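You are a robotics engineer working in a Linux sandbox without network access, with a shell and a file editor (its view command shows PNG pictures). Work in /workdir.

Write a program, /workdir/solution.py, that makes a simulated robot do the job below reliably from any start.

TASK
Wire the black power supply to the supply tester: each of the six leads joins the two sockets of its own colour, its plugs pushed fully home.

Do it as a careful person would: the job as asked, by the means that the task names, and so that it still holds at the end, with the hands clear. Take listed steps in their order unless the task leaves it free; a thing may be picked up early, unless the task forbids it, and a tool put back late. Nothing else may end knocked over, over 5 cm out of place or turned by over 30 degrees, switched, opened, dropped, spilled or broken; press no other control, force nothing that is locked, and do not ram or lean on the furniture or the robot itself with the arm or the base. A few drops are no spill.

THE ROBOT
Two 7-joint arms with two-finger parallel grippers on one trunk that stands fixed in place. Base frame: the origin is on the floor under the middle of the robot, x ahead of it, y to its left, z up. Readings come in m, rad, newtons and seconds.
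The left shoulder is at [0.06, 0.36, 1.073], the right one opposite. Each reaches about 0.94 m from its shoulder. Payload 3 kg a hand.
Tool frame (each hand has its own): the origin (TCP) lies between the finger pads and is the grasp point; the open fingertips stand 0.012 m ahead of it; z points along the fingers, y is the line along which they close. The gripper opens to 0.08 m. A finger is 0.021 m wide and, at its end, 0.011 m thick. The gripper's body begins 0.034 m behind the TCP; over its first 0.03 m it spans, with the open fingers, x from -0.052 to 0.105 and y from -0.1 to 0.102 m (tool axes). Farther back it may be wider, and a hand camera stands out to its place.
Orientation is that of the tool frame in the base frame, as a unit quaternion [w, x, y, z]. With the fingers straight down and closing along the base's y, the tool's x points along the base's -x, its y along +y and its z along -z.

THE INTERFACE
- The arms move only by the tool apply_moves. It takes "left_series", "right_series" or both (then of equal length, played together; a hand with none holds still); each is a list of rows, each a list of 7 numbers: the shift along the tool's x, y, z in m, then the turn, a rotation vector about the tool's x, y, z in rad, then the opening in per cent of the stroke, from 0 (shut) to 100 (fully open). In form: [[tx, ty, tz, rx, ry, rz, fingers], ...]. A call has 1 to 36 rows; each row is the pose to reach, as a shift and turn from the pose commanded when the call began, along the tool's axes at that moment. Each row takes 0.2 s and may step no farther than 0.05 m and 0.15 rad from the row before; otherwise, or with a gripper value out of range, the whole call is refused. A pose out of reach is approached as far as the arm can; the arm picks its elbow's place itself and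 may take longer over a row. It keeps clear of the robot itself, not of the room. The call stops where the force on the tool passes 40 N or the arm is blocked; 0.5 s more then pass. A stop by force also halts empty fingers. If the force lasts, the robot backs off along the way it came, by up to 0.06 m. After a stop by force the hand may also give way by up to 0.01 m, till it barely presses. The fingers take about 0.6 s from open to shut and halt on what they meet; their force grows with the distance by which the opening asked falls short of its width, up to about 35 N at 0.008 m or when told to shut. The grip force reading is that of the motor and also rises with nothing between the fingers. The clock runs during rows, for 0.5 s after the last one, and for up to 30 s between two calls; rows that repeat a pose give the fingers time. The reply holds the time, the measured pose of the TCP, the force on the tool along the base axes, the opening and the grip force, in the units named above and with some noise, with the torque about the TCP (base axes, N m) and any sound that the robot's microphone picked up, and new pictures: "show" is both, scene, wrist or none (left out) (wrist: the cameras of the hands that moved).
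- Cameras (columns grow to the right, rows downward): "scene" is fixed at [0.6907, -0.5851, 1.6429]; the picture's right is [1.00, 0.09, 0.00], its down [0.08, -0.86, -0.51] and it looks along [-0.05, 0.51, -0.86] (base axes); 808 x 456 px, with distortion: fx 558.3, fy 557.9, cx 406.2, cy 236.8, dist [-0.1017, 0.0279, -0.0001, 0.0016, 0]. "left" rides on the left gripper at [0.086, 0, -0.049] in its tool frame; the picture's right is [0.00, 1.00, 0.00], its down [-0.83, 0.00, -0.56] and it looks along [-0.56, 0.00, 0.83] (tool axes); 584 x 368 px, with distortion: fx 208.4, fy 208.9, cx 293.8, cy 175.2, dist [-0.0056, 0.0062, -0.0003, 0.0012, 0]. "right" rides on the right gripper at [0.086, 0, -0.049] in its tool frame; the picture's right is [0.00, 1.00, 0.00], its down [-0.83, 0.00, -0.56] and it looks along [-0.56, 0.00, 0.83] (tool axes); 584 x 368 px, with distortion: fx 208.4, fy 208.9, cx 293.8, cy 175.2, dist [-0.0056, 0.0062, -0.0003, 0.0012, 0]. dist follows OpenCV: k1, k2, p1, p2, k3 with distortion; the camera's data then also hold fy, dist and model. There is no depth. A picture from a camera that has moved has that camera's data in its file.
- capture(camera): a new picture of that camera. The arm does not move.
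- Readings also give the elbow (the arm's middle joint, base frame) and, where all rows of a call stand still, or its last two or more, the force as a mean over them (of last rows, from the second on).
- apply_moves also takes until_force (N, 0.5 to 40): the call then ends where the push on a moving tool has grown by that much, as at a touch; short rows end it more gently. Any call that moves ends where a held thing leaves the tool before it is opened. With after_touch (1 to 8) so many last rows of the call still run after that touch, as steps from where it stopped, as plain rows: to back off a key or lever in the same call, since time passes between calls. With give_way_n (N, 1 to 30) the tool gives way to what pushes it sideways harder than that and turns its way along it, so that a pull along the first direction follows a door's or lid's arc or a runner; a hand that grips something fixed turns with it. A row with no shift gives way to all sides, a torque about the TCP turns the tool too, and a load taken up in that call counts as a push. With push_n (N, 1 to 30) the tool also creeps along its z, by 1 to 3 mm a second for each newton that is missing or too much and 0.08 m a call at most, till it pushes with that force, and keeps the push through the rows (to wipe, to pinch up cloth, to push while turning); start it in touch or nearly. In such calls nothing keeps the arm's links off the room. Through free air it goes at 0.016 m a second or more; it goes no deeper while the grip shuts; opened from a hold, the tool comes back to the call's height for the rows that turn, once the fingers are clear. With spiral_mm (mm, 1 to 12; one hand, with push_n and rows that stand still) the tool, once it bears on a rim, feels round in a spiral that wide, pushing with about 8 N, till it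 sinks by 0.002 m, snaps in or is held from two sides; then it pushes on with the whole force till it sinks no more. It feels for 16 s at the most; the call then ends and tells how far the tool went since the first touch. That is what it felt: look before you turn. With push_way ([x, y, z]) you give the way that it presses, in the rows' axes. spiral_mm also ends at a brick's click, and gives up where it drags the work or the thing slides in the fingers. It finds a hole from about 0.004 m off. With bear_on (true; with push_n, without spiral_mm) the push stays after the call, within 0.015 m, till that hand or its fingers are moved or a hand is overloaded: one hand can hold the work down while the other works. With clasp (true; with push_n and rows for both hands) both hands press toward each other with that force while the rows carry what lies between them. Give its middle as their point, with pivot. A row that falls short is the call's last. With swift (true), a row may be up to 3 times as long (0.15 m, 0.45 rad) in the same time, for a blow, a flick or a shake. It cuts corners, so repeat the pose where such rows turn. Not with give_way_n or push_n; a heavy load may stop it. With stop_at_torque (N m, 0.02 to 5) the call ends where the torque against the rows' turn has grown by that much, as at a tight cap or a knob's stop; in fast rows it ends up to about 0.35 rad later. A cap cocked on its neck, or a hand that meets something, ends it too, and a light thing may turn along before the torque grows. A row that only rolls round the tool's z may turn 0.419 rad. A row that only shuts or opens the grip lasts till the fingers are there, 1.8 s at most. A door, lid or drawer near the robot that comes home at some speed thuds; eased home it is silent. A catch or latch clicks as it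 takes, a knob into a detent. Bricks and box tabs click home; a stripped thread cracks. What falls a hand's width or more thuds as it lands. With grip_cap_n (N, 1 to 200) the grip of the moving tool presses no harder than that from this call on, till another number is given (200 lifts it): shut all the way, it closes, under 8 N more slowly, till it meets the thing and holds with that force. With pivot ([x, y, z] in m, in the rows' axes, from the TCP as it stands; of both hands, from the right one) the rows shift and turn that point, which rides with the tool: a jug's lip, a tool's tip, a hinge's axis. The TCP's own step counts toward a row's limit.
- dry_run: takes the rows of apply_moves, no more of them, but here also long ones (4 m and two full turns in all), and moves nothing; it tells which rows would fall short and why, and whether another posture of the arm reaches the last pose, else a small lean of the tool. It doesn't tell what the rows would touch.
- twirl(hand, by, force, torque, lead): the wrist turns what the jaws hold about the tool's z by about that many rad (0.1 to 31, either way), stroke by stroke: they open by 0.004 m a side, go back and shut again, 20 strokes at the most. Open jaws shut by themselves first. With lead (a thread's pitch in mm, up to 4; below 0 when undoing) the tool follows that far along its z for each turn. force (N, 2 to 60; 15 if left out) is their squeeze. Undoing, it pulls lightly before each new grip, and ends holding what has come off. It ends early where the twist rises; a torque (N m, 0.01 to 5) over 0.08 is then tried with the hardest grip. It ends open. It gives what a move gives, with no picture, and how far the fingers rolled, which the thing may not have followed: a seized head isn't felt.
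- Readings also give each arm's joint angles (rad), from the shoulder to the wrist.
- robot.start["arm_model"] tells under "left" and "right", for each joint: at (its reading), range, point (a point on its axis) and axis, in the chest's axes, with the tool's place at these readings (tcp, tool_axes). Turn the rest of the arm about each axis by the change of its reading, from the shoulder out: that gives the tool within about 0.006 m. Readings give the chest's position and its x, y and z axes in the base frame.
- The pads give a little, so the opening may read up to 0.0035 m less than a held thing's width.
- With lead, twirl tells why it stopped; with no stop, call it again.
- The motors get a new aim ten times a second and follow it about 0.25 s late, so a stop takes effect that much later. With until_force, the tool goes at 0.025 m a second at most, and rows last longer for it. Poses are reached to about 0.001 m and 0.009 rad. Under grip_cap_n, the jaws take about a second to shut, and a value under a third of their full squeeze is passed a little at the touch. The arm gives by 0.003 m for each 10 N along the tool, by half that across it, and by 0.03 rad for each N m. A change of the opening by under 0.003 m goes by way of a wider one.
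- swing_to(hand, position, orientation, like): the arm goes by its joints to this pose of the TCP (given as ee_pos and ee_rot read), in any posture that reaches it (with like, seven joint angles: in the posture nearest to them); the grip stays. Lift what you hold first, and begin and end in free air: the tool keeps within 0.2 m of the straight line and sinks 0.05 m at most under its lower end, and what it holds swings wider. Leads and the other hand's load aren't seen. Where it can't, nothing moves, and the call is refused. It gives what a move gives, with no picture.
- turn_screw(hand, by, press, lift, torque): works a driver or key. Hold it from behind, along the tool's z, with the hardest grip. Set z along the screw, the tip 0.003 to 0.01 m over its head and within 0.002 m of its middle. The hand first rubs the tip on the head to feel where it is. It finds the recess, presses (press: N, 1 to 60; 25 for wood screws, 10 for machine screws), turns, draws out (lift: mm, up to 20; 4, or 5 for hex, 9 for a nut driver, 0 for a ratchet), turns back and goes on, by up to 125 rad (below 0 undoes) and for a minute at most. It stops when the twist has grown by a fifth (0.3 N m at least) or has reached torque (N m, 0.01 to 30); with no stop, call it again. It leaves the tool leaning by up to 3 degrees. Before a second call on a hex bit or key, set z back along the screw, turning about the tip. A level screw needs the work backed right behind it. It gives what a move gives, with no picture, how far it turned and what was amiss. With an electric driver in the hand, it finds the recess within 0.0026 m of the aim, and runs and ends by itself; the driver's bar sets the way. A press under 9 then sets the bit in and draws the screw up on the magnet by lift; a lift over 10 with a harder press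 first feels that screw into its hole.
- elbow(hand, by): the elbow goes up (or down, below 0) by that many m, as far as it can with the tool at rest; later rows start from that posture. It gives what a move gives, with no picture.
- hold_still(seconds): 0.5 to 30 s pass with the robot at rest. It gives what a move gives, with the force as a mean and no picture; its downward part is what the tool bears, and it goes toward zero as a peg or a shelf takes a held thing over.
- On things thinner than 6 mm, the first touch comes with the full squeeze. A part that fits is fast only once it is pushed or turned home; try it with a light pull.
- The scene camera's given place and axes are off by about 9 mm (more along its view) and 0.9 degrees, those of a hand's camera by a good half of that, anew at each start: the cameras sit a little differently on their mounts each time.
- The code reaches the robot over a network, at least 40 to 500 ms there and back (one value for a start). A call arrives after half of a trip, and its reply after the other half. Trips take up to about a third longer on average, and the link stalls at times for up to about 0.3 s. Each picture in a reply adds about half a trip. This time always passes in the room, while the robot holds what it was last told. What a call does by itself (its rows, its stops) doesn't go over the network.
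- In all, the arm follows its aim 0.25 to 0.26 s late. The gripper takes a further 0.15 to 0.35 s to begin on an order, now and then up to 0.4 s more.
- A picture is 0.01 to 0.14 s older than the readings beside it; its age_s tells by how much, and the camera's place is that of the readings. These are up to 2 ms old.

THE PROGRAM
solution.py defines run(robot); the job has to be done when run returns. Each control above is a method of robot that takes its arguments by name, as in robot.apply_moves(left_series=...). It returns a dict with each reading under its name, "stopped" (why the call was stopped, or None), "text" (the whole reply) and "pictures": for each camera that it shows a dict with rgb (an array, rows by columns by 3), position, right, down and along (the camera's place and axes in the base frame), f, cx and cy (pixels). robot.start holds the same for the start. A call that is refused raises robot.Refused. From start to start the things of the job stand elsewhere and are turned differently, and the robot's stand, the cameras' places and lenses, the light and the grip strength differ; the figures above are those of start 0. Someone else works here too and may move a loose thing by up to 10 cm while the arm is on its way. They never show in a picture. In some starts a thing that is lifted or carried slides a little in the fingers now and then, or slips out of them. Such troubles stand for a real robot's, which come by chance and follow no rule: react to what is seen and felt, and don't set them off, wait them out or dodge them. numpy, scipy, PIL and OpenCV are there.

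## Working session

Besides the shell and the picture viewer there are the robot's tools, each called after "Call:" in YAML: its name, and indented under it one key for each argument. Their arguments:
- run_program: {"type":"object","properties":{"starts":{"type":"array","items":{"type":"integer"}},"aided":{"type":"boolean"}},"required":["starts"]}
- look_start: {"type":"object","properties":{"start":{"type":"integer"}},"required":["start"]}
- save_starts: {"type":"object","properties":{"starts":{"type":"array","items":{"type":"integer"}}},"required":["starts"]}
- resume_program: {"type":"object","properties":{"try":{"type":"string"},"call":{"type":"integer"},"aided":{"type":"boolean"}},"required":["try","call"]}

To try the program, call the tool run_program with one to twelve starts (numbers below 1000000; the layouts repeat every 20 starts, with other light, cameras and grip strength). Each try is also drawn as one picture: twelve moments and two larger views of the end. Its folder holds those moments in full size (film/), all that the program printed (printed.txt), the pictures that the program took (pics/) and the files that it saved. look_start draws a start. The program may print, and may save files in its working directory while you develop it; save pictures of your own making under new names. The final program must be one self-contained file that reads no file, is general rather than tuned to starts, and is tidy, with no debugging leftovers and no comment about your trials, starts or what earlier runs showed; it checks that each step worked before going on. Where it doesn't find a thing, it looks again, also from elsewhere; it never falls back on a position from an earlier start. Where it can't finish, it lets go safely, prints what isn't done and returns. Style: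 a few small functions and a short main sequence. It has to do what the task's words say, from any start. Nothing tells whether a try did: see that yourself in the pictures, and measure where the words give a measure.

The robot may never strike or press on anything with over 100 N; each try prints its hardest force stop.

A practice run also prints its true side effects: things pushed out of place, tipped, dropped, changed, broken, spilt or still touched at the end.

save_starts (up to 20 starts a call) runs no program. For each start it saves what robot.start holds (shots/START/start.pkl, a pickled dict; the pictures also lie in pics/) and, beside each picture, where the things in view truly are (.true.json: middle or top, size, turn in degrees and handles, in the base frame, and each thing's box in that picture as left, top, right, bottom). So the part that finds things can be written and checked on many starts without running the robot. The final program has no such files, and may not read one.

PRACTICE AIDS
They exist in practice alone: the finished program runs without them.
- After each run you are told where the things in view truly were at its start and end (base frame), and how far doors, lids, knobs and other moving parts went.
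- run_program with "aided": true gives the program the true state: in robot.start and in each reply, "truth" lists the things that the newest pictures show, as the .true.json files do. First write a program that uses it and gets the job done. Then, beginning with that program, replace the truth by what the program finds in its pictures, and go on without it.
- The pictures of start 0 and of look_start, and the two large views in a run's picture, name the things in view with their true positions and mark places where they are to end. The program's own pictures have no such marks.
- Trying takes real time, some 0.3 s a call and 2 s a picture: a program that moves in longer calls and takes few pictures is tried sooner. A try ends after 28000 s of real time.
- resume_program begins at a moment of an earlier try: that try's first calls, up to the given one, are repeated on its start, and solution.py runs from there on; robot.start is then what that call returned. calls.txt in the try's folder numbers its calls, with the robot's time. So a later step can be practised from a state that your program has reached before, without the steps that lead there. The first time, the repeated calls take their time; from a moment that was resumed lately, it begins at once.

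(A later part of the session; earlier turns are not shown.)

```bash
cd /workdir; cat src/j_plan.py
```

```text
# ---------------------------------------------------------------- choosing the next move

Carry = collections.namedtuple("Carry", "cost end device grip detour shape")
Haul = collections.namedtuple("Haul", "cost end k opening route shape")
TOLL, HOOKED = 0.08, 0.2  # the cost of one more haul, and of pulling at a lead that is caught under another
DETOURS = np.linspace(-0.28, -0.1, 7)[:, None] + 1j * np.linspace(-0.2, 0.32, 14)  # places that a carry may go by
HEADWAY = np.linspace(0, 1, Rod.STEPS + 1)


def carry_ways(bench, nodes, socket, vias):
    """The places and turns that the plug at the head of each row of nodes goes through to a socket, by way of a place."""
    approach = bench.flat(carry(socket, ((-0.1, 0, 0), (NOSE - Rod.LINK, 0, 0))))
    corners = np.c_[nodes[:, 1], vias, np.tile(approach, (len(vias), 1))]
    lengths = np.c_[0 * vias.real, np.cumsum(np.abs(np.diff(corners)) + 0.01, 1)]
    turn = heading_of(bench.local(socket)) - np.angle(nodes[:, 0] - nodes[:, 1])
    ways = np.array([np.interp(HEADWAY * length[-1], length, row) for length, row in zip(lengths, corners)])
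    return ways, turn[:, None] * np.minimum(1, HEADWAY * lengths[:, 3:] / lengths[:, 2:3])


def foresee_carries(lead, end, socket, shapes, vias):
    """The cost of carrying an end's plug from each of the shapes to a socket, and the shape that it leaves."""
    ways, turns = carry_ways(lead.bench, lead.along(end, shapes), socket, vias)
    history = lead.rod.drag(shapes, np.full(len(vias), lead.node(end, 2)), ways, turns, np.full(len(vias), 0.1), let_go=False)
    cost = 0.06 * (np.abs(np.diff(ways)).sum(1) - np.abs(ways[:, -1] - ways[:, 0])) + lead.wear(history, end)
    return cost + sum(lead.hardship(twin, history[-1]) for twin in lead.ends if twin is not end), history[-1]


def carry_options(crew, lead, tried):
    """For each plug that can be picked up where it lies, the best ways to each free socket of its colour."""
    bench, options = lead.bench, []
    free = [end for end in lead.ends if end.plug is not None and not end.covered[:9].any()]
    for end, device in itertools.product(free, bench.missing(lead.colour)):
        grips, socket = plug_grips(lead.scene, lead.colour, end.plug), bench.socket(device, lead.colour)
        tries = sum(distance(end.plug, other) < 0.022 for other in tried)
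        grips = sorted(grips[tries:] + grips[:tries], key=lambda grip: round(grip.cost, 1))
        grips = (grip for grip in grips if crew.plan(carry_route(bench, end.plug, socket, grip.tilt)))
        for grip in itertools.islice(grips, 1):
            vias = DETOURS if len(lead.ends) == 2 else np.array([[bench.flat(carry(socket, (-0.1, 0, 0)))]])
            shapes = np.tile(lead.rod.shape, (vias.size, 1))
            costs, outcomes = averaged(functools.partial(foresee_carries, lead, end, socket), shapes, vias.ravel())
            ways = carry_ways(bench, lead.along(end, shapes), socket, vias.ravel())[0]
            costs += HOOKED * (lead.read(lead.cover_gap, ways).min(1) < 0.012)
            costs = ndimage.gaussian_filter(costs.reshape(vias.shape), 0.5, mode="nearest").ravel()
            costs += grip.cost * 0.87 ** len(tried) + lead.curl(end, device) + 0.1 * tries ** 2
            for n in np.argsort(costs)[:20:3]:
                detour = detour_pose(bench, end.plug, socket, vias.flat[n], grip.tilt)
                options.append(Carry(costs[n], end, device, grip, detour, outcomes[n * len(Rod.GUESSES)]))
    return sorted(options, key=lambda option: option.cost)


def detour_pose(bench, plug, socket, via, tilt):
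    plug, goal = bench.local(plug), bench.flat(carry(socket, (-0.1, 0, 0)))
    done, left = abs(via - complex(*plug[:2, 3])) + 0.01, abs(goal - via) + 0.01
    return bench.frame @ level((via.real, via.imag, CARRY), heading_of(plug) * left / (done + left)) @ lean(tilt)


def find_holds(lead):
    """The pinches on a lead's cable, as (cost, end, point of its trail, tool, opening)."""
    return [(cost, end, k, tool, opening) for end in lead.ends for k in range(7, len(end.trail) - 2) if k <= SHORT or k % 2
            for cost, tool, opening in sorted(itertools.islice(cable_holds(lead.scene, end, k), 6), key=lambda hold: hold[0])[:4]]


class Hauls:
    """A search for where to take a lead by a hold on its cable; stuck names the ends that cannot be picked up."""

    def __init__(self, crew, lead, holds, stuck, tried):
        self.lead, self.holds, self.stuck, self.tried, bench = lead, holds, stuck, tried, lead.bench
        costs, ends, ks, tools, _ = zip(*self.holds)
        self.ks, self.tools = np.array(ks), np.array(tools)
        self.spots, self.reach = bench.flat(self.tools[:, :3, 3]), Reach(crew.arms, self.tools)
        self.nodes = np.array([lead.node(end, k) for end, k in zip(ends, ks)])
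        self.headings = np.array([heading_of(bench.local(tool @ lean(0))) for tool in tools])
        fingers = grid((-0.008, 0.008), (-0.012, 0.012), (FINGER_TIP,))
        self.hands = np.array([carry(bench.local(tool), np.r_[lead.UNDERSIDE, fingers]) - (*bench.local(tool)[:2, 3], tip_height(bench, tool) - 0.004)
                               for tool in tools])
        self.tolls = TOLL + np.array(costs) + sum(0.12 * ramp(np.abs(self.spots - bench.flat(other[:3, 3])), 0.01, 0.04) for other in tried)
        self.plugs = np.array([bench.flat(end.trail[2]) for end in ends])
        self.twins = np.array([lead.along(end, lead.rod.shape)[-2] for end in ends])

    def allowed(self, holds, goals, turns):
        """Which hauls stay over the bench, within the wrist's range and within the tether of a seated end."""
        lead = self.lead
        fine = (lead.scene.inland(goals) > 0.01) & (goals.real < -0.05) & (goals.imag > -0.27) & self.reach.found[holds]
        for socket in lead.bench.seated(lead.colour):
            fine &= np.abs(goals - lead.bench.flat(carry(socket, (-0.06, 0, 0)))) < LEAD - self.ks[holds] * STEP - 0.095
        return fine & (np.abs(turns) < 2.2) & (np.abs(self.headings[holds] + turns) < 2.0)

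    def arrivals(self, holds, goals, turns):
        """The tool's poses at the ends of hauls."""
        tools = self.tools[holds]
        tools[:, :3, :3] = Rotation.from_rotvec(np.outer(turns, (0, 0, 1))).as_matrix() @ tools[:, :3, :3]
        tools[:, :2, 3] = carry(self.lead.bench.frame, np.c_[goals.real, goals.imag, 0 * turns])[:, :2]
        return tools

    def foresee(self, holds, goals, turns):
        """For each haul its own cost, the cost of the plugs' last places, its height and the shape it leaves."""
        lead, spots = self.lead, self.spots[holds, None]
        ways, angles = spots + HEADWAY * (goals[:, None] - spots), HEADWAY * turns[:, None]
        borne = ways + (self.plugs[holds, None] - spots) * np.exp(1j * angles) * (self.ks[holds, None] <= SHORT)
        lifts = np.maximum(0.012, lead.read(lead.fence, np.c_[ways, borne][:, 2:]).max(1) + 0.006)
        nearest = np.abs(borne - self.twins[holds, None]).min(1)
        lifts = np.maximum(lifts, 0.03 * (nearest < np.minimum(0.03, np.abs(borne[:, 0] - self.twins[holds]) - 0.005)))
        history = lead.rod.drag(np.tile(lead.rod.shape, (len(holds), 1)), self.nodes[holds], ways, angles, lifts, let_go=True)
        before, after = (lead.rod.nodes(history[step]) for step in (Rod.STEPS - 1, -1))
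        cost = self.tolls[holds] + 0.04 * np.abs(goals - spots[:, 0]) + 0.01 * turns ** 2 + 0.5 * lifts + lead.wear(history)
        cost += np.abs(after - before).max(1) + 0.2 * ramp(np.abs(history[Rod.STEPS - 1] @ Rod.BENDS.T - lead.rod.rests[0]).max(1), 0.8, 0.3)
        cost += 0.2 * lead.cramped(goals, np.exp(1j * turns), self.hands[holds]) + 0.04 * ramp(lead.read(lead.gap, goals), 0.01, 0.03)
        cost += 3 * HOOKED * (lead.read(lead.cover_gap, ways[:, 1:]).min(1) < 0.008)
        cost += HOOKED * ramp(np.where(self.caught(holds), lead.read(lead.cover_gap, after), 1).min(1), 0.006, 0.02)
        return cost, np.transpose([self.hardship(end, history[-1]) for end in lead.ends]), lifts, history[-1]

    def caught(self, holds):
        """For each hold, the nodes that lie beyond a place where another lead passes over this one."""
        covered = np.zeros(Rod.LINKS + 1, int)
        for end in self.lead.ends:
            covered[self.lead.node(end, np.flatnonzero(end.covered)).astype(int)] = 1
        count, held = np.cumsum(covered), self.nodes[holds, None].astype(int)
        return np.where(Rod.NODES > held, count > count[held], count - covered < count[held])

    def hardship(self, end, shapes):
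        """A plug's hardship, raised wherever it has been tried in vain."""
        lead = self.lead
        nodes = lead.along(end, shapes)
        cost = lead.hardship(end, shapes) + sum(0.03 * ramp(np.abs(nodes[:, 0] - lead.bench.flat(other[:3, 3])), 0.01, 0.03) for other in self.tried)
        moved = np.abs(nodes - lead.along(end, lead.rod.shape))[:, (0, 3)].max(1)
        wanted = min(0.04 + 0.01 * len(self.tried), 0.1)
        return 2 * (cost + 0.15 * (end.first in self.stuck) * ramp(moved, 0.4 * wanted, wanted))

    def search(self):
        """Hauls tried at random, then again and again near the best: rows of hold, x, y and turn."""
        random, found = np.random.default_rng(len(self.tried)), []
        rows = random.uniform((0, -0.3, -0.27, -2.2), (len(self.holds), -0.05, 0.36, 2.2), (6000, 4))
        rows[::2, 1:3] = (self.spots[rows[::2, 0].astype(int), None].view(float) + random.normal(0, 0.06, (3000, 2)))
        rows[::2, 3] *= 0.4
        for count, blur in ((600, 1), (240, 0.7), (200, 0.4), (160, 0)):
            rows = rows[self.allowed(*self.unpack(rows))][:3 * count // 2]
            rows = rows[self.reach.onward(rows[:, 0].astype(int), self.arrivals(*self.unpack(rows)))][:count]
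            costs, hardships = averaged(self.foresee, *self.unpack(rows))[:2]
            found.append((rows, costs + hardships.min(1) + 0.15 * hardships.max(1) * (len(self.lead.ends) - 1)))
            rows, costs = map(np.concatenate, zip(*found))
            best = rows[self.distinct(rows, np.argsort(costs), 45)]
            rows = np.tile(best[:20], (40, 1))
            rows += blur * random.normal(0, (1.5, 0.025, 0.025, 0.3), rows.shape)
            rows[:, 0] = np.clip(rows[:, 0], 0, len(self.holds) - 1)
        return best

    def unpack(self, rows):
        return rows[:, 0].astype(int), rows[:, 1] + 1j * rows[:, 2], rows[:, 3]

    def distinct(self, rows, order, count):
        """The first rows in an order that differ from each other."""
        keys = np.round(np.c_[rows[:, 0].astype(int), rows[:, 1:] / (0.03, 0.03, 0.4)])[order]
        return order[np.sort(np.unique(keys, axis=0, return_index=True)[1])[:count]]

    def options(self):
        """The most promising hauls, each costed with the carry that is to follow it."""
        lead, options = self.lead, []
        hauls, vias = self.unpack(self.search()), np.array([-0.1 - 0.08j, -0.24 - 0.05j, -0.12 + 0.15j, -0.24 + 0.2j])
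        costs, hardships, lifts, shapes = averaged(self.foresee, *hauls)
        outcomes = lead.rod.nodes(shapes).reshape(len(costs), len(Rod.GUESSES), -1)
        costs += np.abs(outcomes - outcomes[:, :1]).max((1, 2))
        for n, end in enumerate(lead.ends if len(lead.ends) == 2 else ()):
            rows = np.tile(shapes, (len(vias), 1)), np.repeat(vias, len(shapes))
            later = [lead.curl(end, device) + foresee_carries(lead, end, lead.bench.socket(device, lead.colour), *rows)[0] for device in DEVICES]
            hardships[:, n] += np.reshape(later, (-1, len(costs), len(Rod.GUESSES))).min(0).mean(1)
        for hold, last, cost, lift, shape in zip(hauls[0], self.arrivals(*hauls), costs + hardships.min(1), lifts, shapes[::len(Rod.GUESSES)]):
            _, end, k, tool, opening = self.holds[hold]
            route = [shift(z=max(0.0, lift - tip_height(lead.bench, point))) @ point for point in (tool, last)]
            options.append(Haul(cost, end, k, opening, [tool, *route, shift(z=0.003 - tip_height(lead.bench, last)) @ last], shape))
        return options


def unhindered(lead, haul):
    """Whether the hand stays clear of everything on a haul."""
    scene, bench, own = lead.scene, lead.bench, lead.scene.own(lead.colour)
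    sweep = path(*haul.route[1:3], 0.02, 0.3) + [shift(z=0.008) @ haul.route[-1]]
    return all(bench.clearance(tool, 0.016) > 0.004 and scene.leeway(tool, ~own, firm=True).min() > FINGER_THICK
               and not scene.crushes(tool, own) for tool in sweep)


def leads_on(crew, lead, haul):
    """Whether an arm could carry a plug to its socket from where a haul leaves it."""
    bench = lead.bench
    for end, device in itertools.product(lead.ends, bench.missing(lead.colour)):
        nose, neck = lead.along(end, haul.shape)[:2]
        plug = bench.frame @ level((nose.real, nose.imag, THICK / 2), np.angle(nose - neck)) @ shift(-NOSE)
        if crew.plan(carry_route(bench, plug, bench.socket(device, lead.colour), 30)):
            return True
    return False


def moves(crew, lead, tried):
    """The carries and hauls that would bring a lead nearer to home, the cheapest first."""
    carries = carry_options(crew, lead, tried)
    toll = TOLL + 0.02 * len(tried)
    yield from (option for option in carries if option.cost < toll + 0.05)
    carries, last_resorts = [option for option in carries if option.cost >= toll + 0.05], []
    holds, stuck = find_holds(lead), {True, False} - {option.end.first for option in carries}
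    search = holds and Hauls(crew, lead, holds, stuck, tried)
    hauls = search.options() if search and search.reach.found.any() else []
    for option in sorted(carries + [haul._replace(cost=haul.cost + toll - TOLL) for haul in hauls], key=lambda option: option.cost):
        if isinstance(option, Carry):
            yield option
        elif unhindered(lead, option):
            if leads_on(crew, lead, option):
                yield option
            else:
                last_resorts.append(option)
    yield from last_resorts
```

Call:
run_program:
  starts: [1,2,3,7,9,11,13,16,18,19]
  aided: true

```text
start 1: the program ran to its end; ended at 810 s after 356 calls; force stops 0; side effects: psu purple b is still touched; picture: runs/022_start1/film.png
truly, at the start (base frame, m): white lead middle [0.429, 0.012, 0.744]; white plug middle [0.5, 0.12, 0.747], turned -49.0 degrees; white plug middle [0.546, 0.068, 0.747], turned -49.0 degrees; red lead middle [0.504, -0.134, 0.743]; red plug middle [0.546, -0.015, 0.747], turned -27.0 degrees; red plug middle [0.573, -0.035, 0.747], turned -25.0 degrees; blue lead middle [0.563, -0.181, 0.743]; blue plug middle [0.626, -0.075, 0.747], turned -40.0 degrees; blue plug middle [0.654, -0.097, 0.747], turned -40.0 degrees; purple lead middle [0.673, -0.2, 0.743]; purple plug middle [0.729, -0.088, 0.747], turned -37.0 degrees; purple plug middle [0.766, -0.117, 0.747], turned -37.0 degrees; yellow lead middle [0.712, -0.262, 0.743]; yellow plug middle [0.789, -0.164, 0.747], turned -48.0 degrees; yellow plug middle [0.818, -0.197, 0.747], turned -48.0 degrees; green lead middle [0.851, -0.319, 0.743]
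truly, at the end (base frame, m): white lead middle [0.54, -0.008, 0.757]; white plug middle [0.552, 0.143, 0.766], turned -41.0 degrees; white plug middle [0.691, 0.005, 0.775], turned -45.0 degrees; red lead middle [0.504, -0.134, 0.743]; red plug middle [0.547, -0.015, 0.747], turned -28.0 degrees; red plug middle [0.57, -0.032, 0.747], turned -21.0 degrees; blue lead middle [0.564, -0.181, 0.743]; blue plug middle [0.627, -0.076, 0.747], turned -40.0 degrees; blue plug middle [0.654, -0.097, 0.747], turned -40.0 degrees; purple lead middle [0.675, -0.098, 0.787]; purple plug middle [0.619, 0.077, 0.806], turned -40.0 degrees; purple plug middle [0.848, -0.155, 0.782], turned -46.0 degrees; yellow lead middle [0.761, -0.305, 0.743]; yellow plug middle [0.778, -0.183, 0.747], turned -19.0 degrees; yellow plug middle [0.821, -0.194, 0.747], turned -23.0 degrees; green lead middle [0.851, -0.319, 0.743]

start 2: the program ran to its end; ended at 803 s after 331 calls; force stops 0; side effects: psu yellow lead is still touched; picture: runs/022_start2/film.png
truly, at the start (base frame, m): white lead middle [0.428, -0.096, 0.744]; white plug middle [0.483, 0.021, 0.747], turned -41.0 degrees; white plug middle [0.536, -0.024, 0.747], turned -41.0 degrees; red lead middle [0.49, -0.178, 0.743]; red plug middle [0.57, -0.077, 0.747], turned -45.0 degrees; red plug middle [0.594, -0.116, 0.747], turned -50.0 degrees; blue lead middle [0.557, -0.24, 0.743]; blue plug middle [0.642, -0.153, 0.747], turned -55.0 degrees; blue plug middle [0.67, -0.183, 0.747], turned -55.0 degrees; purple lead middle [0.667, -0.266, 0.743]; purple plug middle [0.745, -0.169, 0.747], turned -50.0 degrees; purple plug middle [0.776, -0.205, 0.747], turned -50.0 degrees; yellow lead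 middle [0.679, -0.35, 0.743]; yellow plug middle [0.779, -0.271, 0.747], turned -58.0 degrees; yellow plug middle [0.782, -0.295, 0.747], turned -47.0 degrees; green lead middle [0.807, -0.36, 0.743]
truly, at the end (base frame, m): white lead middle [0.428, -0.096, 0.744]; white plug middle [0.483, 0.021, 0.747], turned -41.0 degrees; white plug middle [0.536, -0.024, 0.747], turned -41.0 degrees; red lead middle [0.49, -0.178, 0.743]; red plug middle [0.57, -0.077, 0.747], turned -45.0 degrees; red plug middle [0.594, -0.116, 0.747], turned -49.0 degrees; blue lead middle [0.553, -0.234, 0.743]; blue plug middle [0.643, -0.153, 0.747], turned -55.0 degrees; blue plug middle [0.666, -0.179, 0.747], turned -59.0 degrees; purple lead middle [0.681, -0.186, 0.768]; purple plug middle [0.635, -0.014, 0.805], turned -38.0 degrees; purple plug middle [0.853, -0.226, 0.775], turned -47.0 degrees; yellow lead middle [0.701, -0.404, 0.745]; yellow plug middle [0.612, -0.341, 0.748], turned 50.0 degrees; yellow plug middle [0.582, -0.346, 0.747], turned 69.0 degrees; green lead middle [0.81, -0.363, 0.743]

start 3: the program ran to its end; ended at 804 s after 330 calls; force stops 0; side effects: none; picture: runs/022_start3/film.png
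truly, at the start (base frame, m): white lead middle [0.311, -0.06, 0.744]; white plug middle [0.404, 0.031, 0.747], turned -61.0 degrees; white plug middle [0.437, -0.029, 0.747], turned -61.0 degrees; red lead middle [0.434, -0.214, 0.743]; red plug middle [0.493, -0.103, 0.747], turned -39.0 degrees; red plug middle [0.53, -0.133, 0.747], turned -39.0 degrees; blue lead middle [0.52, -0.199, 0.743]; blue plug middle [0.58, -0.09, 0.747], turned -41.0 degrees; blue plug middle [0.61, -0.116, 0.747], turned -41.0 degrees; purple lead middle [0.577, -0.321, 0.743]; purple plug middle [0.624, -0.205, 0.747], turned -33.0 degrees; purple plug middle [0.664, -0.231, 0.747], turned -33.0 degrees; yellow lead middle [0.805, -0.347, 0.743]; yellow plug middle [0.85, -0.231, 0.747], turned -31.0 degrees; yellow plug middle [0.887, -0.254, 0.747], turned -31.0 degrees; green lead middle [0.663, -0.378, 0.743]
truly, at the end (base frame, m): white lead middle [0.311, -0.06, 0.744]; white plug middle [0.404, 0.031, 0.747], turned -61.0 degrees; white plug middle [0.437, -0.029, 0.747], turned -61.0 degrees; red lead middle [0.433, -0.213, 0.743]; red plug middle [0.493, -0.103, 0.747], turned -39.0 degrees; red plug middle [0.529, -0.133, 0.747], turned -40.0 degrees; blue lead middle [0.516, -0.197, 0.743]; blue plug middle [0.58, -0.09, 0.747], turned -40.0 degrees; blue plug middle [0.61, -0.117, 0.747], turned -45.0 degrees; purple lead middle [0.606, -0.17, 0.763]; purple plug middle [0.558, -0.003, 0.807], turned -41.0 degrees; purple plug middle [0.773, -0.221, 0.775], turned -48.0 degrees; yellow lead middle [0.527, -0.094, 0.78]; yellow plug middle [0.681, -0.138, 0.776], turned -42.0 degrees; yellow plug middle [0.49, 0.066, 0.805], turned -45.0 degrees; green lead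 middle [0.559, -0.402, 0.743]

start 7: the program ran to its end; ended at 801 s after 323 calls; force stops 0; side effects: none; picture: runs/022_start7/film.png
truly, at the start (base frame, m): white lead middle [0.367, -0.08, 0.744]; white plug middle [0.415, 0.041, 0.747], turned -37.0 degrees; white plug middle [0.47, -0.001, 0.747], turned -37.0 degrees; red lead middle [0.499, -0.163, 0.743]; red plug middle [0.523, -0.04, 0.747], turned -22.0 degrees; red plug middle [0.556, -0.054, 0.747], turned -17.0 degrees; blue lead middle [0.56, -0.171, 0.745]; blue plug middle [0.636, -0.074, 0.747], turned -46.0 degrees; blue plug middle [0.657, -0.096, 0.747], turned -44.0 degrees; purple lead middle [0.601, -0.256, 0.743]; purple plug middle [0.685, -0.163, 0.747], turned -53.0 degrees; purple plug middle [0.713, -0.2, 0.747], turned -53.0 degrees; yellow lead middle [0.803, -0.239, 0.743]; yellow plug middle [0.916, -0.195, 0.747], turned -72.0 degrees; yellow plug middle [0.929, -0.237, 0.747], turned -72.0 degrees; green lead middle [0.728, -0.382, 0.743]
truly, at the end (base frame, m): white lead middle [0.367, -0.08, 0.744]; white plug middle [0.415, 0.041, 0.747], turned -37.0 degrees; white plug middle [0.47, -0.001, 0.747], turned -37.0 degrees; red lead middle [0.498, -0.163, 0.743]; red plug middle [0.523, -0.04, 0.747], turned -22.0 degrees; red plug middle [0.556, -0.053, 0.747], turned -17.0 degrees; blue lead middle [0.579, -0.303, 0.745]; blue plug middle [0.697, -0.257, 0.748], turned -65.0 degrees; blue plug middle [0.638, -0.207, 0.749], turned -30.0 degrees; purple lead middle [0.646, -0.139, 0.764]; purple plug middle [0.594, 0.031, 0.804], turned -40.0 degrees; purple plug middle [0.818, -0.195, 0.776], turned -49.0 degrees; yellow lead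 middle [0.562, -0.062, 0.78]; yellow plug middle [0.724, -0.109, 0.775], turned -51.0 degrees; yellow plug middle [0.526, 0.099, 0.807], turned -41.0 degrees; green lead middle [0.758, -0.407, 0.743]

start 9: the program ran to its end; ended at 802 s after 351 calls; force stops 0; side effects: none; picture: runs/022_start9/film.png
truly, at the start (base frame, m): white lead middle [0.429, -0.012, 0.744]; white plug middle [0.48, 0.106, 0.747], turned -39.0 degrees; white plug middle [0.534, 0.063, 0.747], turned -39.0 degrees; red lead middle [0.483, -0.129, 0.743]; red plug middle [0.544, -0.02, 0.747], turned -40.0 degrees; red plug middle [0.58, -0.05, 0.747], turned -40.0 degrees; blue lead middle [0.572, -0.181, 0.743]; blue plug middle [0.624, -0.069, 0.747], turned -34.0 degrees; blue plug middle [0.657, -0.091, 0.747], turned -34.0 degrees; purple lead middle [0.646, -0.195, 0.743]; purple plug middle [0.715, -0.091, 0.747], turned -44.0 degrees; purple plug middle [0.749, -0.124, 0.747], turned -44.0 degrees; yellow lead middle [0.71, -0.244, 0.743]; yellow plug middle [0.795, -0.153, 0.747], turned -53.0 degrees; yellow plug middle [0.821, -0.188, 0.747], turned -53.0 degrees; green lead middle [0.701, -0.347, 0.743]
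truly, at the end (base frame, m): white lead middle [0.429, -0.012, 0.744]; white plug middle [0.48, 0.106, 0.747], turned -39.0 degrees; white plug middle [0.534, 0.063, 0.747], turned -39.0 degrees; red lead middle [0.48, -0.127, 0.743]; red plug middle [0.544, -0.02, 0.747], turned -40.0 degrees; red plug middle [0.58, -0.05, 0.747], turned -40.0 degrees; blue lead middle [0.542, -0.156, 0.743]; blue plug middle [0.626, -0.066, 0.747], turned -49.0 degrees; blue plug middle [0.653, -0.098, 0.747], turned -54.0 degrees; purple lead middle [0.684, -0.11, 0.769]; purple plug middle [0.636, 0.06, 0.805], turned -42.0 degrees; purple plug middle [0.857, -0.161, 0.776], turned -49.0 degrees; yellow lead middle [0.496, -0.024, 0.767]; yellow plug middle [0.568, 0.128, 0.808], turned -41.0 degrees; yellow plug middle [0.602, -0.164, 0.748], turned -131.0 degrees; green lead middle [0.701, -0.347, 0.743]

start 11: the program ran to its end; ended at 804 s after 319 calls; force stops 1, the hardest at 40 N; side effects: tester is still touched; psu purple b is still touched; picture: runs/022_start11/film.png
truly, at the start (base frame, m): white lead middle [0.395, -0.094, 0.744]; white plug middle [0.477, 0.006, 0.747], turned -55.0 degrees; white plug middle [0.517, -0.051, 0.747], turned -55.0 degrees; red lead middle [0.507, -0.17, 0.743]; red plug middle [0.581, -0.068, 0.747], turned -47.0 degrees; red plug middle [0.613, -0.103, 0.747], turned -47.0 degrees; blue lead middle [0.581, -0.256, 0.745]; blue plug middle [0.646, -0.147, 0.747], turned -36.0 degrees; blue plug middle [0.656, -0.165, 0.748], turned -30.0 degrees; purple lead middle [0.641, -0.273, 0.745]; purple plug middle [0.723, -0.186, 0.747], turned -55.0 degrees; purple plug middle [0.757, -0.216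, 0.747], turned -55.0 degrees; yellow lead middle [0.714, -0.333, 0.743]; yellow plug middle [0.794, -0.238, 0.747], turned -50.0 degrees; yellow plug middle [0.822, -0.271, 0.747], turned -50.0 degrees; green lead middle [0.725, -0.409, 0.743]
truly, at the end (base frame, m): white lead middle [0.395, -0.094, 0.744]; white plug middle [0.477, 0.006, 0.747], turned -55.0 degrees; white plug middle [0.517, -0.051, 0.747], turned -55.0 degrees; red lead middle [0.507, -0.17, 0.743]; red plug middle [0.581, -0.068, 0.747], turned -47.0 degrees; red plug middle [0.613, -0.103, 0.747], turned -47.0 degrees; blue lead middle [0.652, -0.315, 0.746]; blue plug middle [0.624, -0.191, 0.747], turned 2.0 degrees; blue plug middle [0.668, -0.196, 0.748], turned 8.0 degrees; purple lead middle [0.727, -0.315, 0.765]; purple plug middle [0.69, -0.189, 0.747], turned -11.0 degrees; purple plug middle [0.844, -0.223, 0.783], turned -41.0 degrees; yellow lead middle [0.713, -0.334, 0.743]; yellow plug middle [0.792, -0.24, 0.747], turned -51.0 degrees; yellow plug middle [0.822, -0.271, 0.747], turned -51.0 degrees; green lead middle [0.726, -0.409, 0.743]

start 13: the program ran to its end; ended at 813 s after 326 calls; force stops 0; side effects: none; picture: runs/022_start13/film.png
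truly, at the start (base frame, m): white lead middle [0.364, 0.126, 0.744]; white plug middle [0.288, 0.23, 0.747], turned 21.0 degrees; white plug middle [0.352, 0.255, 0.747], turned 21.0 degrees; red lead middle [0.41, 0.223, 0.743]; red plug middle [0.375, 0.347, 0.747], turned -5.0 degrees; red plug middle [0.422, 0.342, 0.747], turned -5.0 degrees; blue lead middle [0.513, 0.212, 0.743]; blue plug middle [0.473, 0.329, 0.747], turned 11.0 degrees; blue plug middle [0.512, 0.336, 0.747], turned 10.0 degrees; purple lead middle [0.587, 0.186, 0.743]; purple plug middle [0.581, 0.312, 0.747], turned -9.0 degrees; purple plug middle [0.628, 0.304, 0.747], turned -9.0 degrees; yellow lead middle [0.694, 0.179, 0.743]; yellow plug middle [0.673, 0.302, 0.747], turned -1.0 degrees; yellow plug middle [0.717, 0.301, 0.747], turned -1.0 degrees; green lead middle [0.833, 0.272, 0.743]
truly, at the end (base frame, m): white lead middle [0.364, 0.126, 0.744]; white plug middle [0.288, 0.23, 0.747], turned 21.0 degrees; white plug middle [0.352, 0.255, 0.747], turned 21.0 degrees; red lead middle [0.41, 0.223, 0.743]; red plug middle [0.375, 0.347, 0.747], turned -5.0 degrees; red plug middle [0.422, 0.342, 0.747], turned -5.0 degrees; blue lead middle [0.743, 0.138, 0.743]; blue plug middle [0.62, 0.185, 0.747], turned 60.0 degrees; blue plug middle [0.672, 0.237, 0.747], turned 52.0 degrees; purple lead middle [0.562, 0.307, 0.766]; purple plug middle [0.411, 0.393, 0.806], turned 1.0 degrees; purple plug middle [0.716, 0.392, 0.776], turned -2.0 degrees; yellow lead middle [0.448, 0.308, 0.784]; yellow plug middle [0.589, 0.388, 0.777], turned -6.0 degrees; yellow plug middle [0.315, 0.393, 0.807], turned 2.0 degrees; green lead middle [0.833, 0.272, 0.743]

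start 16: the program ran to its end; ended at 806 s after 371 calls; force stops 0; side effects: none; picture: runs/022_start16/film.png
truly, at the start (base frame, m): white lead middle [0.396, 0.162, 0.744]; white plug middle [0.391, 0.292, 0.747], turned -13.0 degrees; white plug middle [0.458, 0.276, 0.747], turned -13.0 degrees; red lead middle [0.51, 0.223, 0.743]; red plug middle [0.474, 0.343, 0.747], turned -8.0 degrees; red plug middle [0.521, 0.337, 0.747], turned -8.0 degrees; blue lead middle [0.645, 0.204, 0.743]; blue plug middle [0.586, 0.313, 0.747], turned 20.0 degrees; blue plug middle [0.623, 0.326, 0.747], turned 20.0 degrees; purple lead middle [0.74, 0.222, 0.745]; purple plug middle [0.68, 0.331, 0.747], turned 17.0 degrees; purple plug middle [0.722, 0.347, 0.747], turned 19.0 degrees; yellow lead middle [0.797, 0.221, 0.744]; yellow plug middle [0.777, 0.344, 0.747], turned -1.0 degrees; yellow plug middle [0.817, 0.344, 0.747], turned 0.0 degrees; green lead middle [0.869, 0.206, 0.743]
truly, at the end (base frame, m): white lead middle [0.396, 0.162, 0.744]; white plug middle [0.391, 0.292, 0.747], turned -13.0 degrees; white plug middle [0.458, 0.275, 0.747], turned -14.0 degrees; red lead middle [0.565, 0.157, 0.743]; red plug middle [0.51, 0.269, 0.747], turned 4.0 degrees; red plug middle [0.545, 0.269, 0.748], turned 4.0 degrees; blue lead middle [0.645, 0.205, 0.743]; blue plug middle [0.586, 0.313, 0.747], turned 17.0 degrees; blue plug middle [0.623, 0.327, 0.747], turned 21.0 degrees; purple lead middle [0.581, 0.259, 0.783]; purple plug middle [0.513, 0.392, 0.806], turned 5.0 degrees; purple plug middle [0.554, 0.221, 0.761], turned 164.0 degrees; yellow lead middle [0.668, 0.233, 0.747]; yellow plug middle [0.775, 0.294,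 0.747], turned -80.0 degrees; yellow plug middle [0.8, 0.222, 0.747], turned -82.0 degrees; green lead middle [0.869, 0.206, 0.743]

start 18: the program ran to its end; ended at 805 s after 308 calls; force stops 0; side effects: none; picture: runs/022_start18/film.png
truly, at the start (base frame, m): white lead middle [0.304, -0.087, 0.744]; white plug middle [0.381, 0.018, 0.747], turned -52.0 degrees; white plug middle [0.423, -0.037, 0.747], turned -52.0 degrees; red lead middle [0.465, -0.177, 0.743]; red plug middle [0.514, -0.061, 0.747], turned -34.0 degrees; red plug middle [0.553, -0.088, 0.747], turned -34.0 degrees; blue lead middle [0.533, -0.224, 0.743]; blue plug middle [0.591, -0.115, 0.747], turned -37.0 degrees; blue plug middle [0.623, -0.139, 0.747], turned -37.0 degrees; purple lead middle [0.574, -0.312, 0.743]; purple plug middle [0.642, -0.207, 0.747], turned -44.0 degrees; purple plug middle [0.676, -0.24, 0.747], turned -44.0 degrees; yellow lead middle [0.654, -0.382, 0.743]; yellow plug middle [0.706, -0.269, 0.747], turned -35.0 degrees; yellow plug middle [0.742, -0.294, 0.747], turned -35.0 degrees; green lead middle [0.79, -0.388, 0.743]
truly, at the end (base frame, m): white lead middle [0.304, -0.087, 0.744]; white plug middle [0.381, 0.018, 0.747], turned -52.0 degrees; white plug middle [0.423, -0.037, 0.747], turned -52.0 degrees; red lead middle [0.463, -0.176, 0.743]; red plug middle [0.514, -0.061, 0.747], turned -34.0 degrees; red plug middle [0.553, -0.088, 0.747], turned -34.0 degrees; blue lead middle [0.608, -0.351, 0.743]; blue plug middle [0.602, -0.201, 0.747], turned -7.0 degrees; blue plug middle [0.734, -0.306, 0.747], turned -50.0 degrees; purple lead middle [0.601, -0.166, 0.768]; purple plug middle [0.548, 0.006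, 0.805], turned -39.0 degrees; purple plug middle [0.773, -0.22, 0.776], turned -50.0 degrees; yellow lead middle [0.523, -0.087, 0.783]; yellow plug middle [0.681, -0.134, 0.775], turned -50.0 degrees; yellow plug middle [0.48, 0.074, 0.807], turned -38.0 degrees; green lead middle [0.79, -0.388, 0.743]

start 19: the program ran to its end; ended at 802 s after 352 calls; force stops 0; side effects: none; picture: runs/022_start19/film.png
truly, at the start (base frame, m): white lead middle [0.314, -0.047, 0.744]; white plug middle [0.417, 0.032, 0.747], turned -68.0 degrees; white plug middle [0.443, -0.032, 0.747], turned -68.0 degrees; red lead middle [0.451, -0.164, 0.743]; red plug middle [0.512, -0.055, 0.747], turned -40.0 degrees; red plug middle [0.548, -0.085, 0.747], turned -40.0 degrees; blue lead middle [0.523, -0.204, 0.743]; blue plug middle [0.595, -0.104, 0.747], turned -45.0 degrees; blue plug middle [0.623, -0.132, 0.747], turned -45.0 degrees; purple lead middle [0.555, -0.262, 0.743]; purple plug middle [0.639, -0.169, 0.747], turned -53.0 degrees; purple plug middle [0.667, -0.207, 0.747], turned -53.0 degrees; yellow lead middle [0.698, -0.389, 0.743]; yellow plug middle [0.711, -0.265, 0.747], turned -16.0 degrees; yellow plug middle [0.753, -0.277, 0.747], turned -16.0 degrees; green lead middle [0.854, -0.397, 0.777]
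truly, at the end (base frame, m): white lead middle [0.466, -0.083, 0.757]; white plug middle [0.491, 0.062, 0.766], turned -42.0 degrees; white plug middle [0.61, -0.058, 0.775], turned -49.0 degrees; red lead middle [0.449, -0.166, 0.743]; red plug middle [0.512, -0.055, 0.747], turned -40.0 degrees; red plug middle [0.545, -0.088, 0.747], turned -39.0 degrees; blue lead middle [0.528, -0.219, 0.743]; blue plug middle [0.589, -0.113, 0.747], turned -38.0 degrees; blue plug middle [0.621, -0.135, 0.747], turned -39.0 degrees; purple lead middle [0.495, -0.151, 0.764]; purple plug middle [0.558, -0.002, 0.806], turned -43.0 degrees; purple plug middle [0.625, -0.26, 0.748], turned -111.0 degrees; yellow lead middle [0.698, -0.389, 0.743]; yellow plug middle [0.711, -0.265, 0.747], turned -16.0 degrees; yellow plug middle [0.753, -0.277, 0.747], turned -16.0 degrees; green lead middle [0.854, -0.397, 0.777]
```

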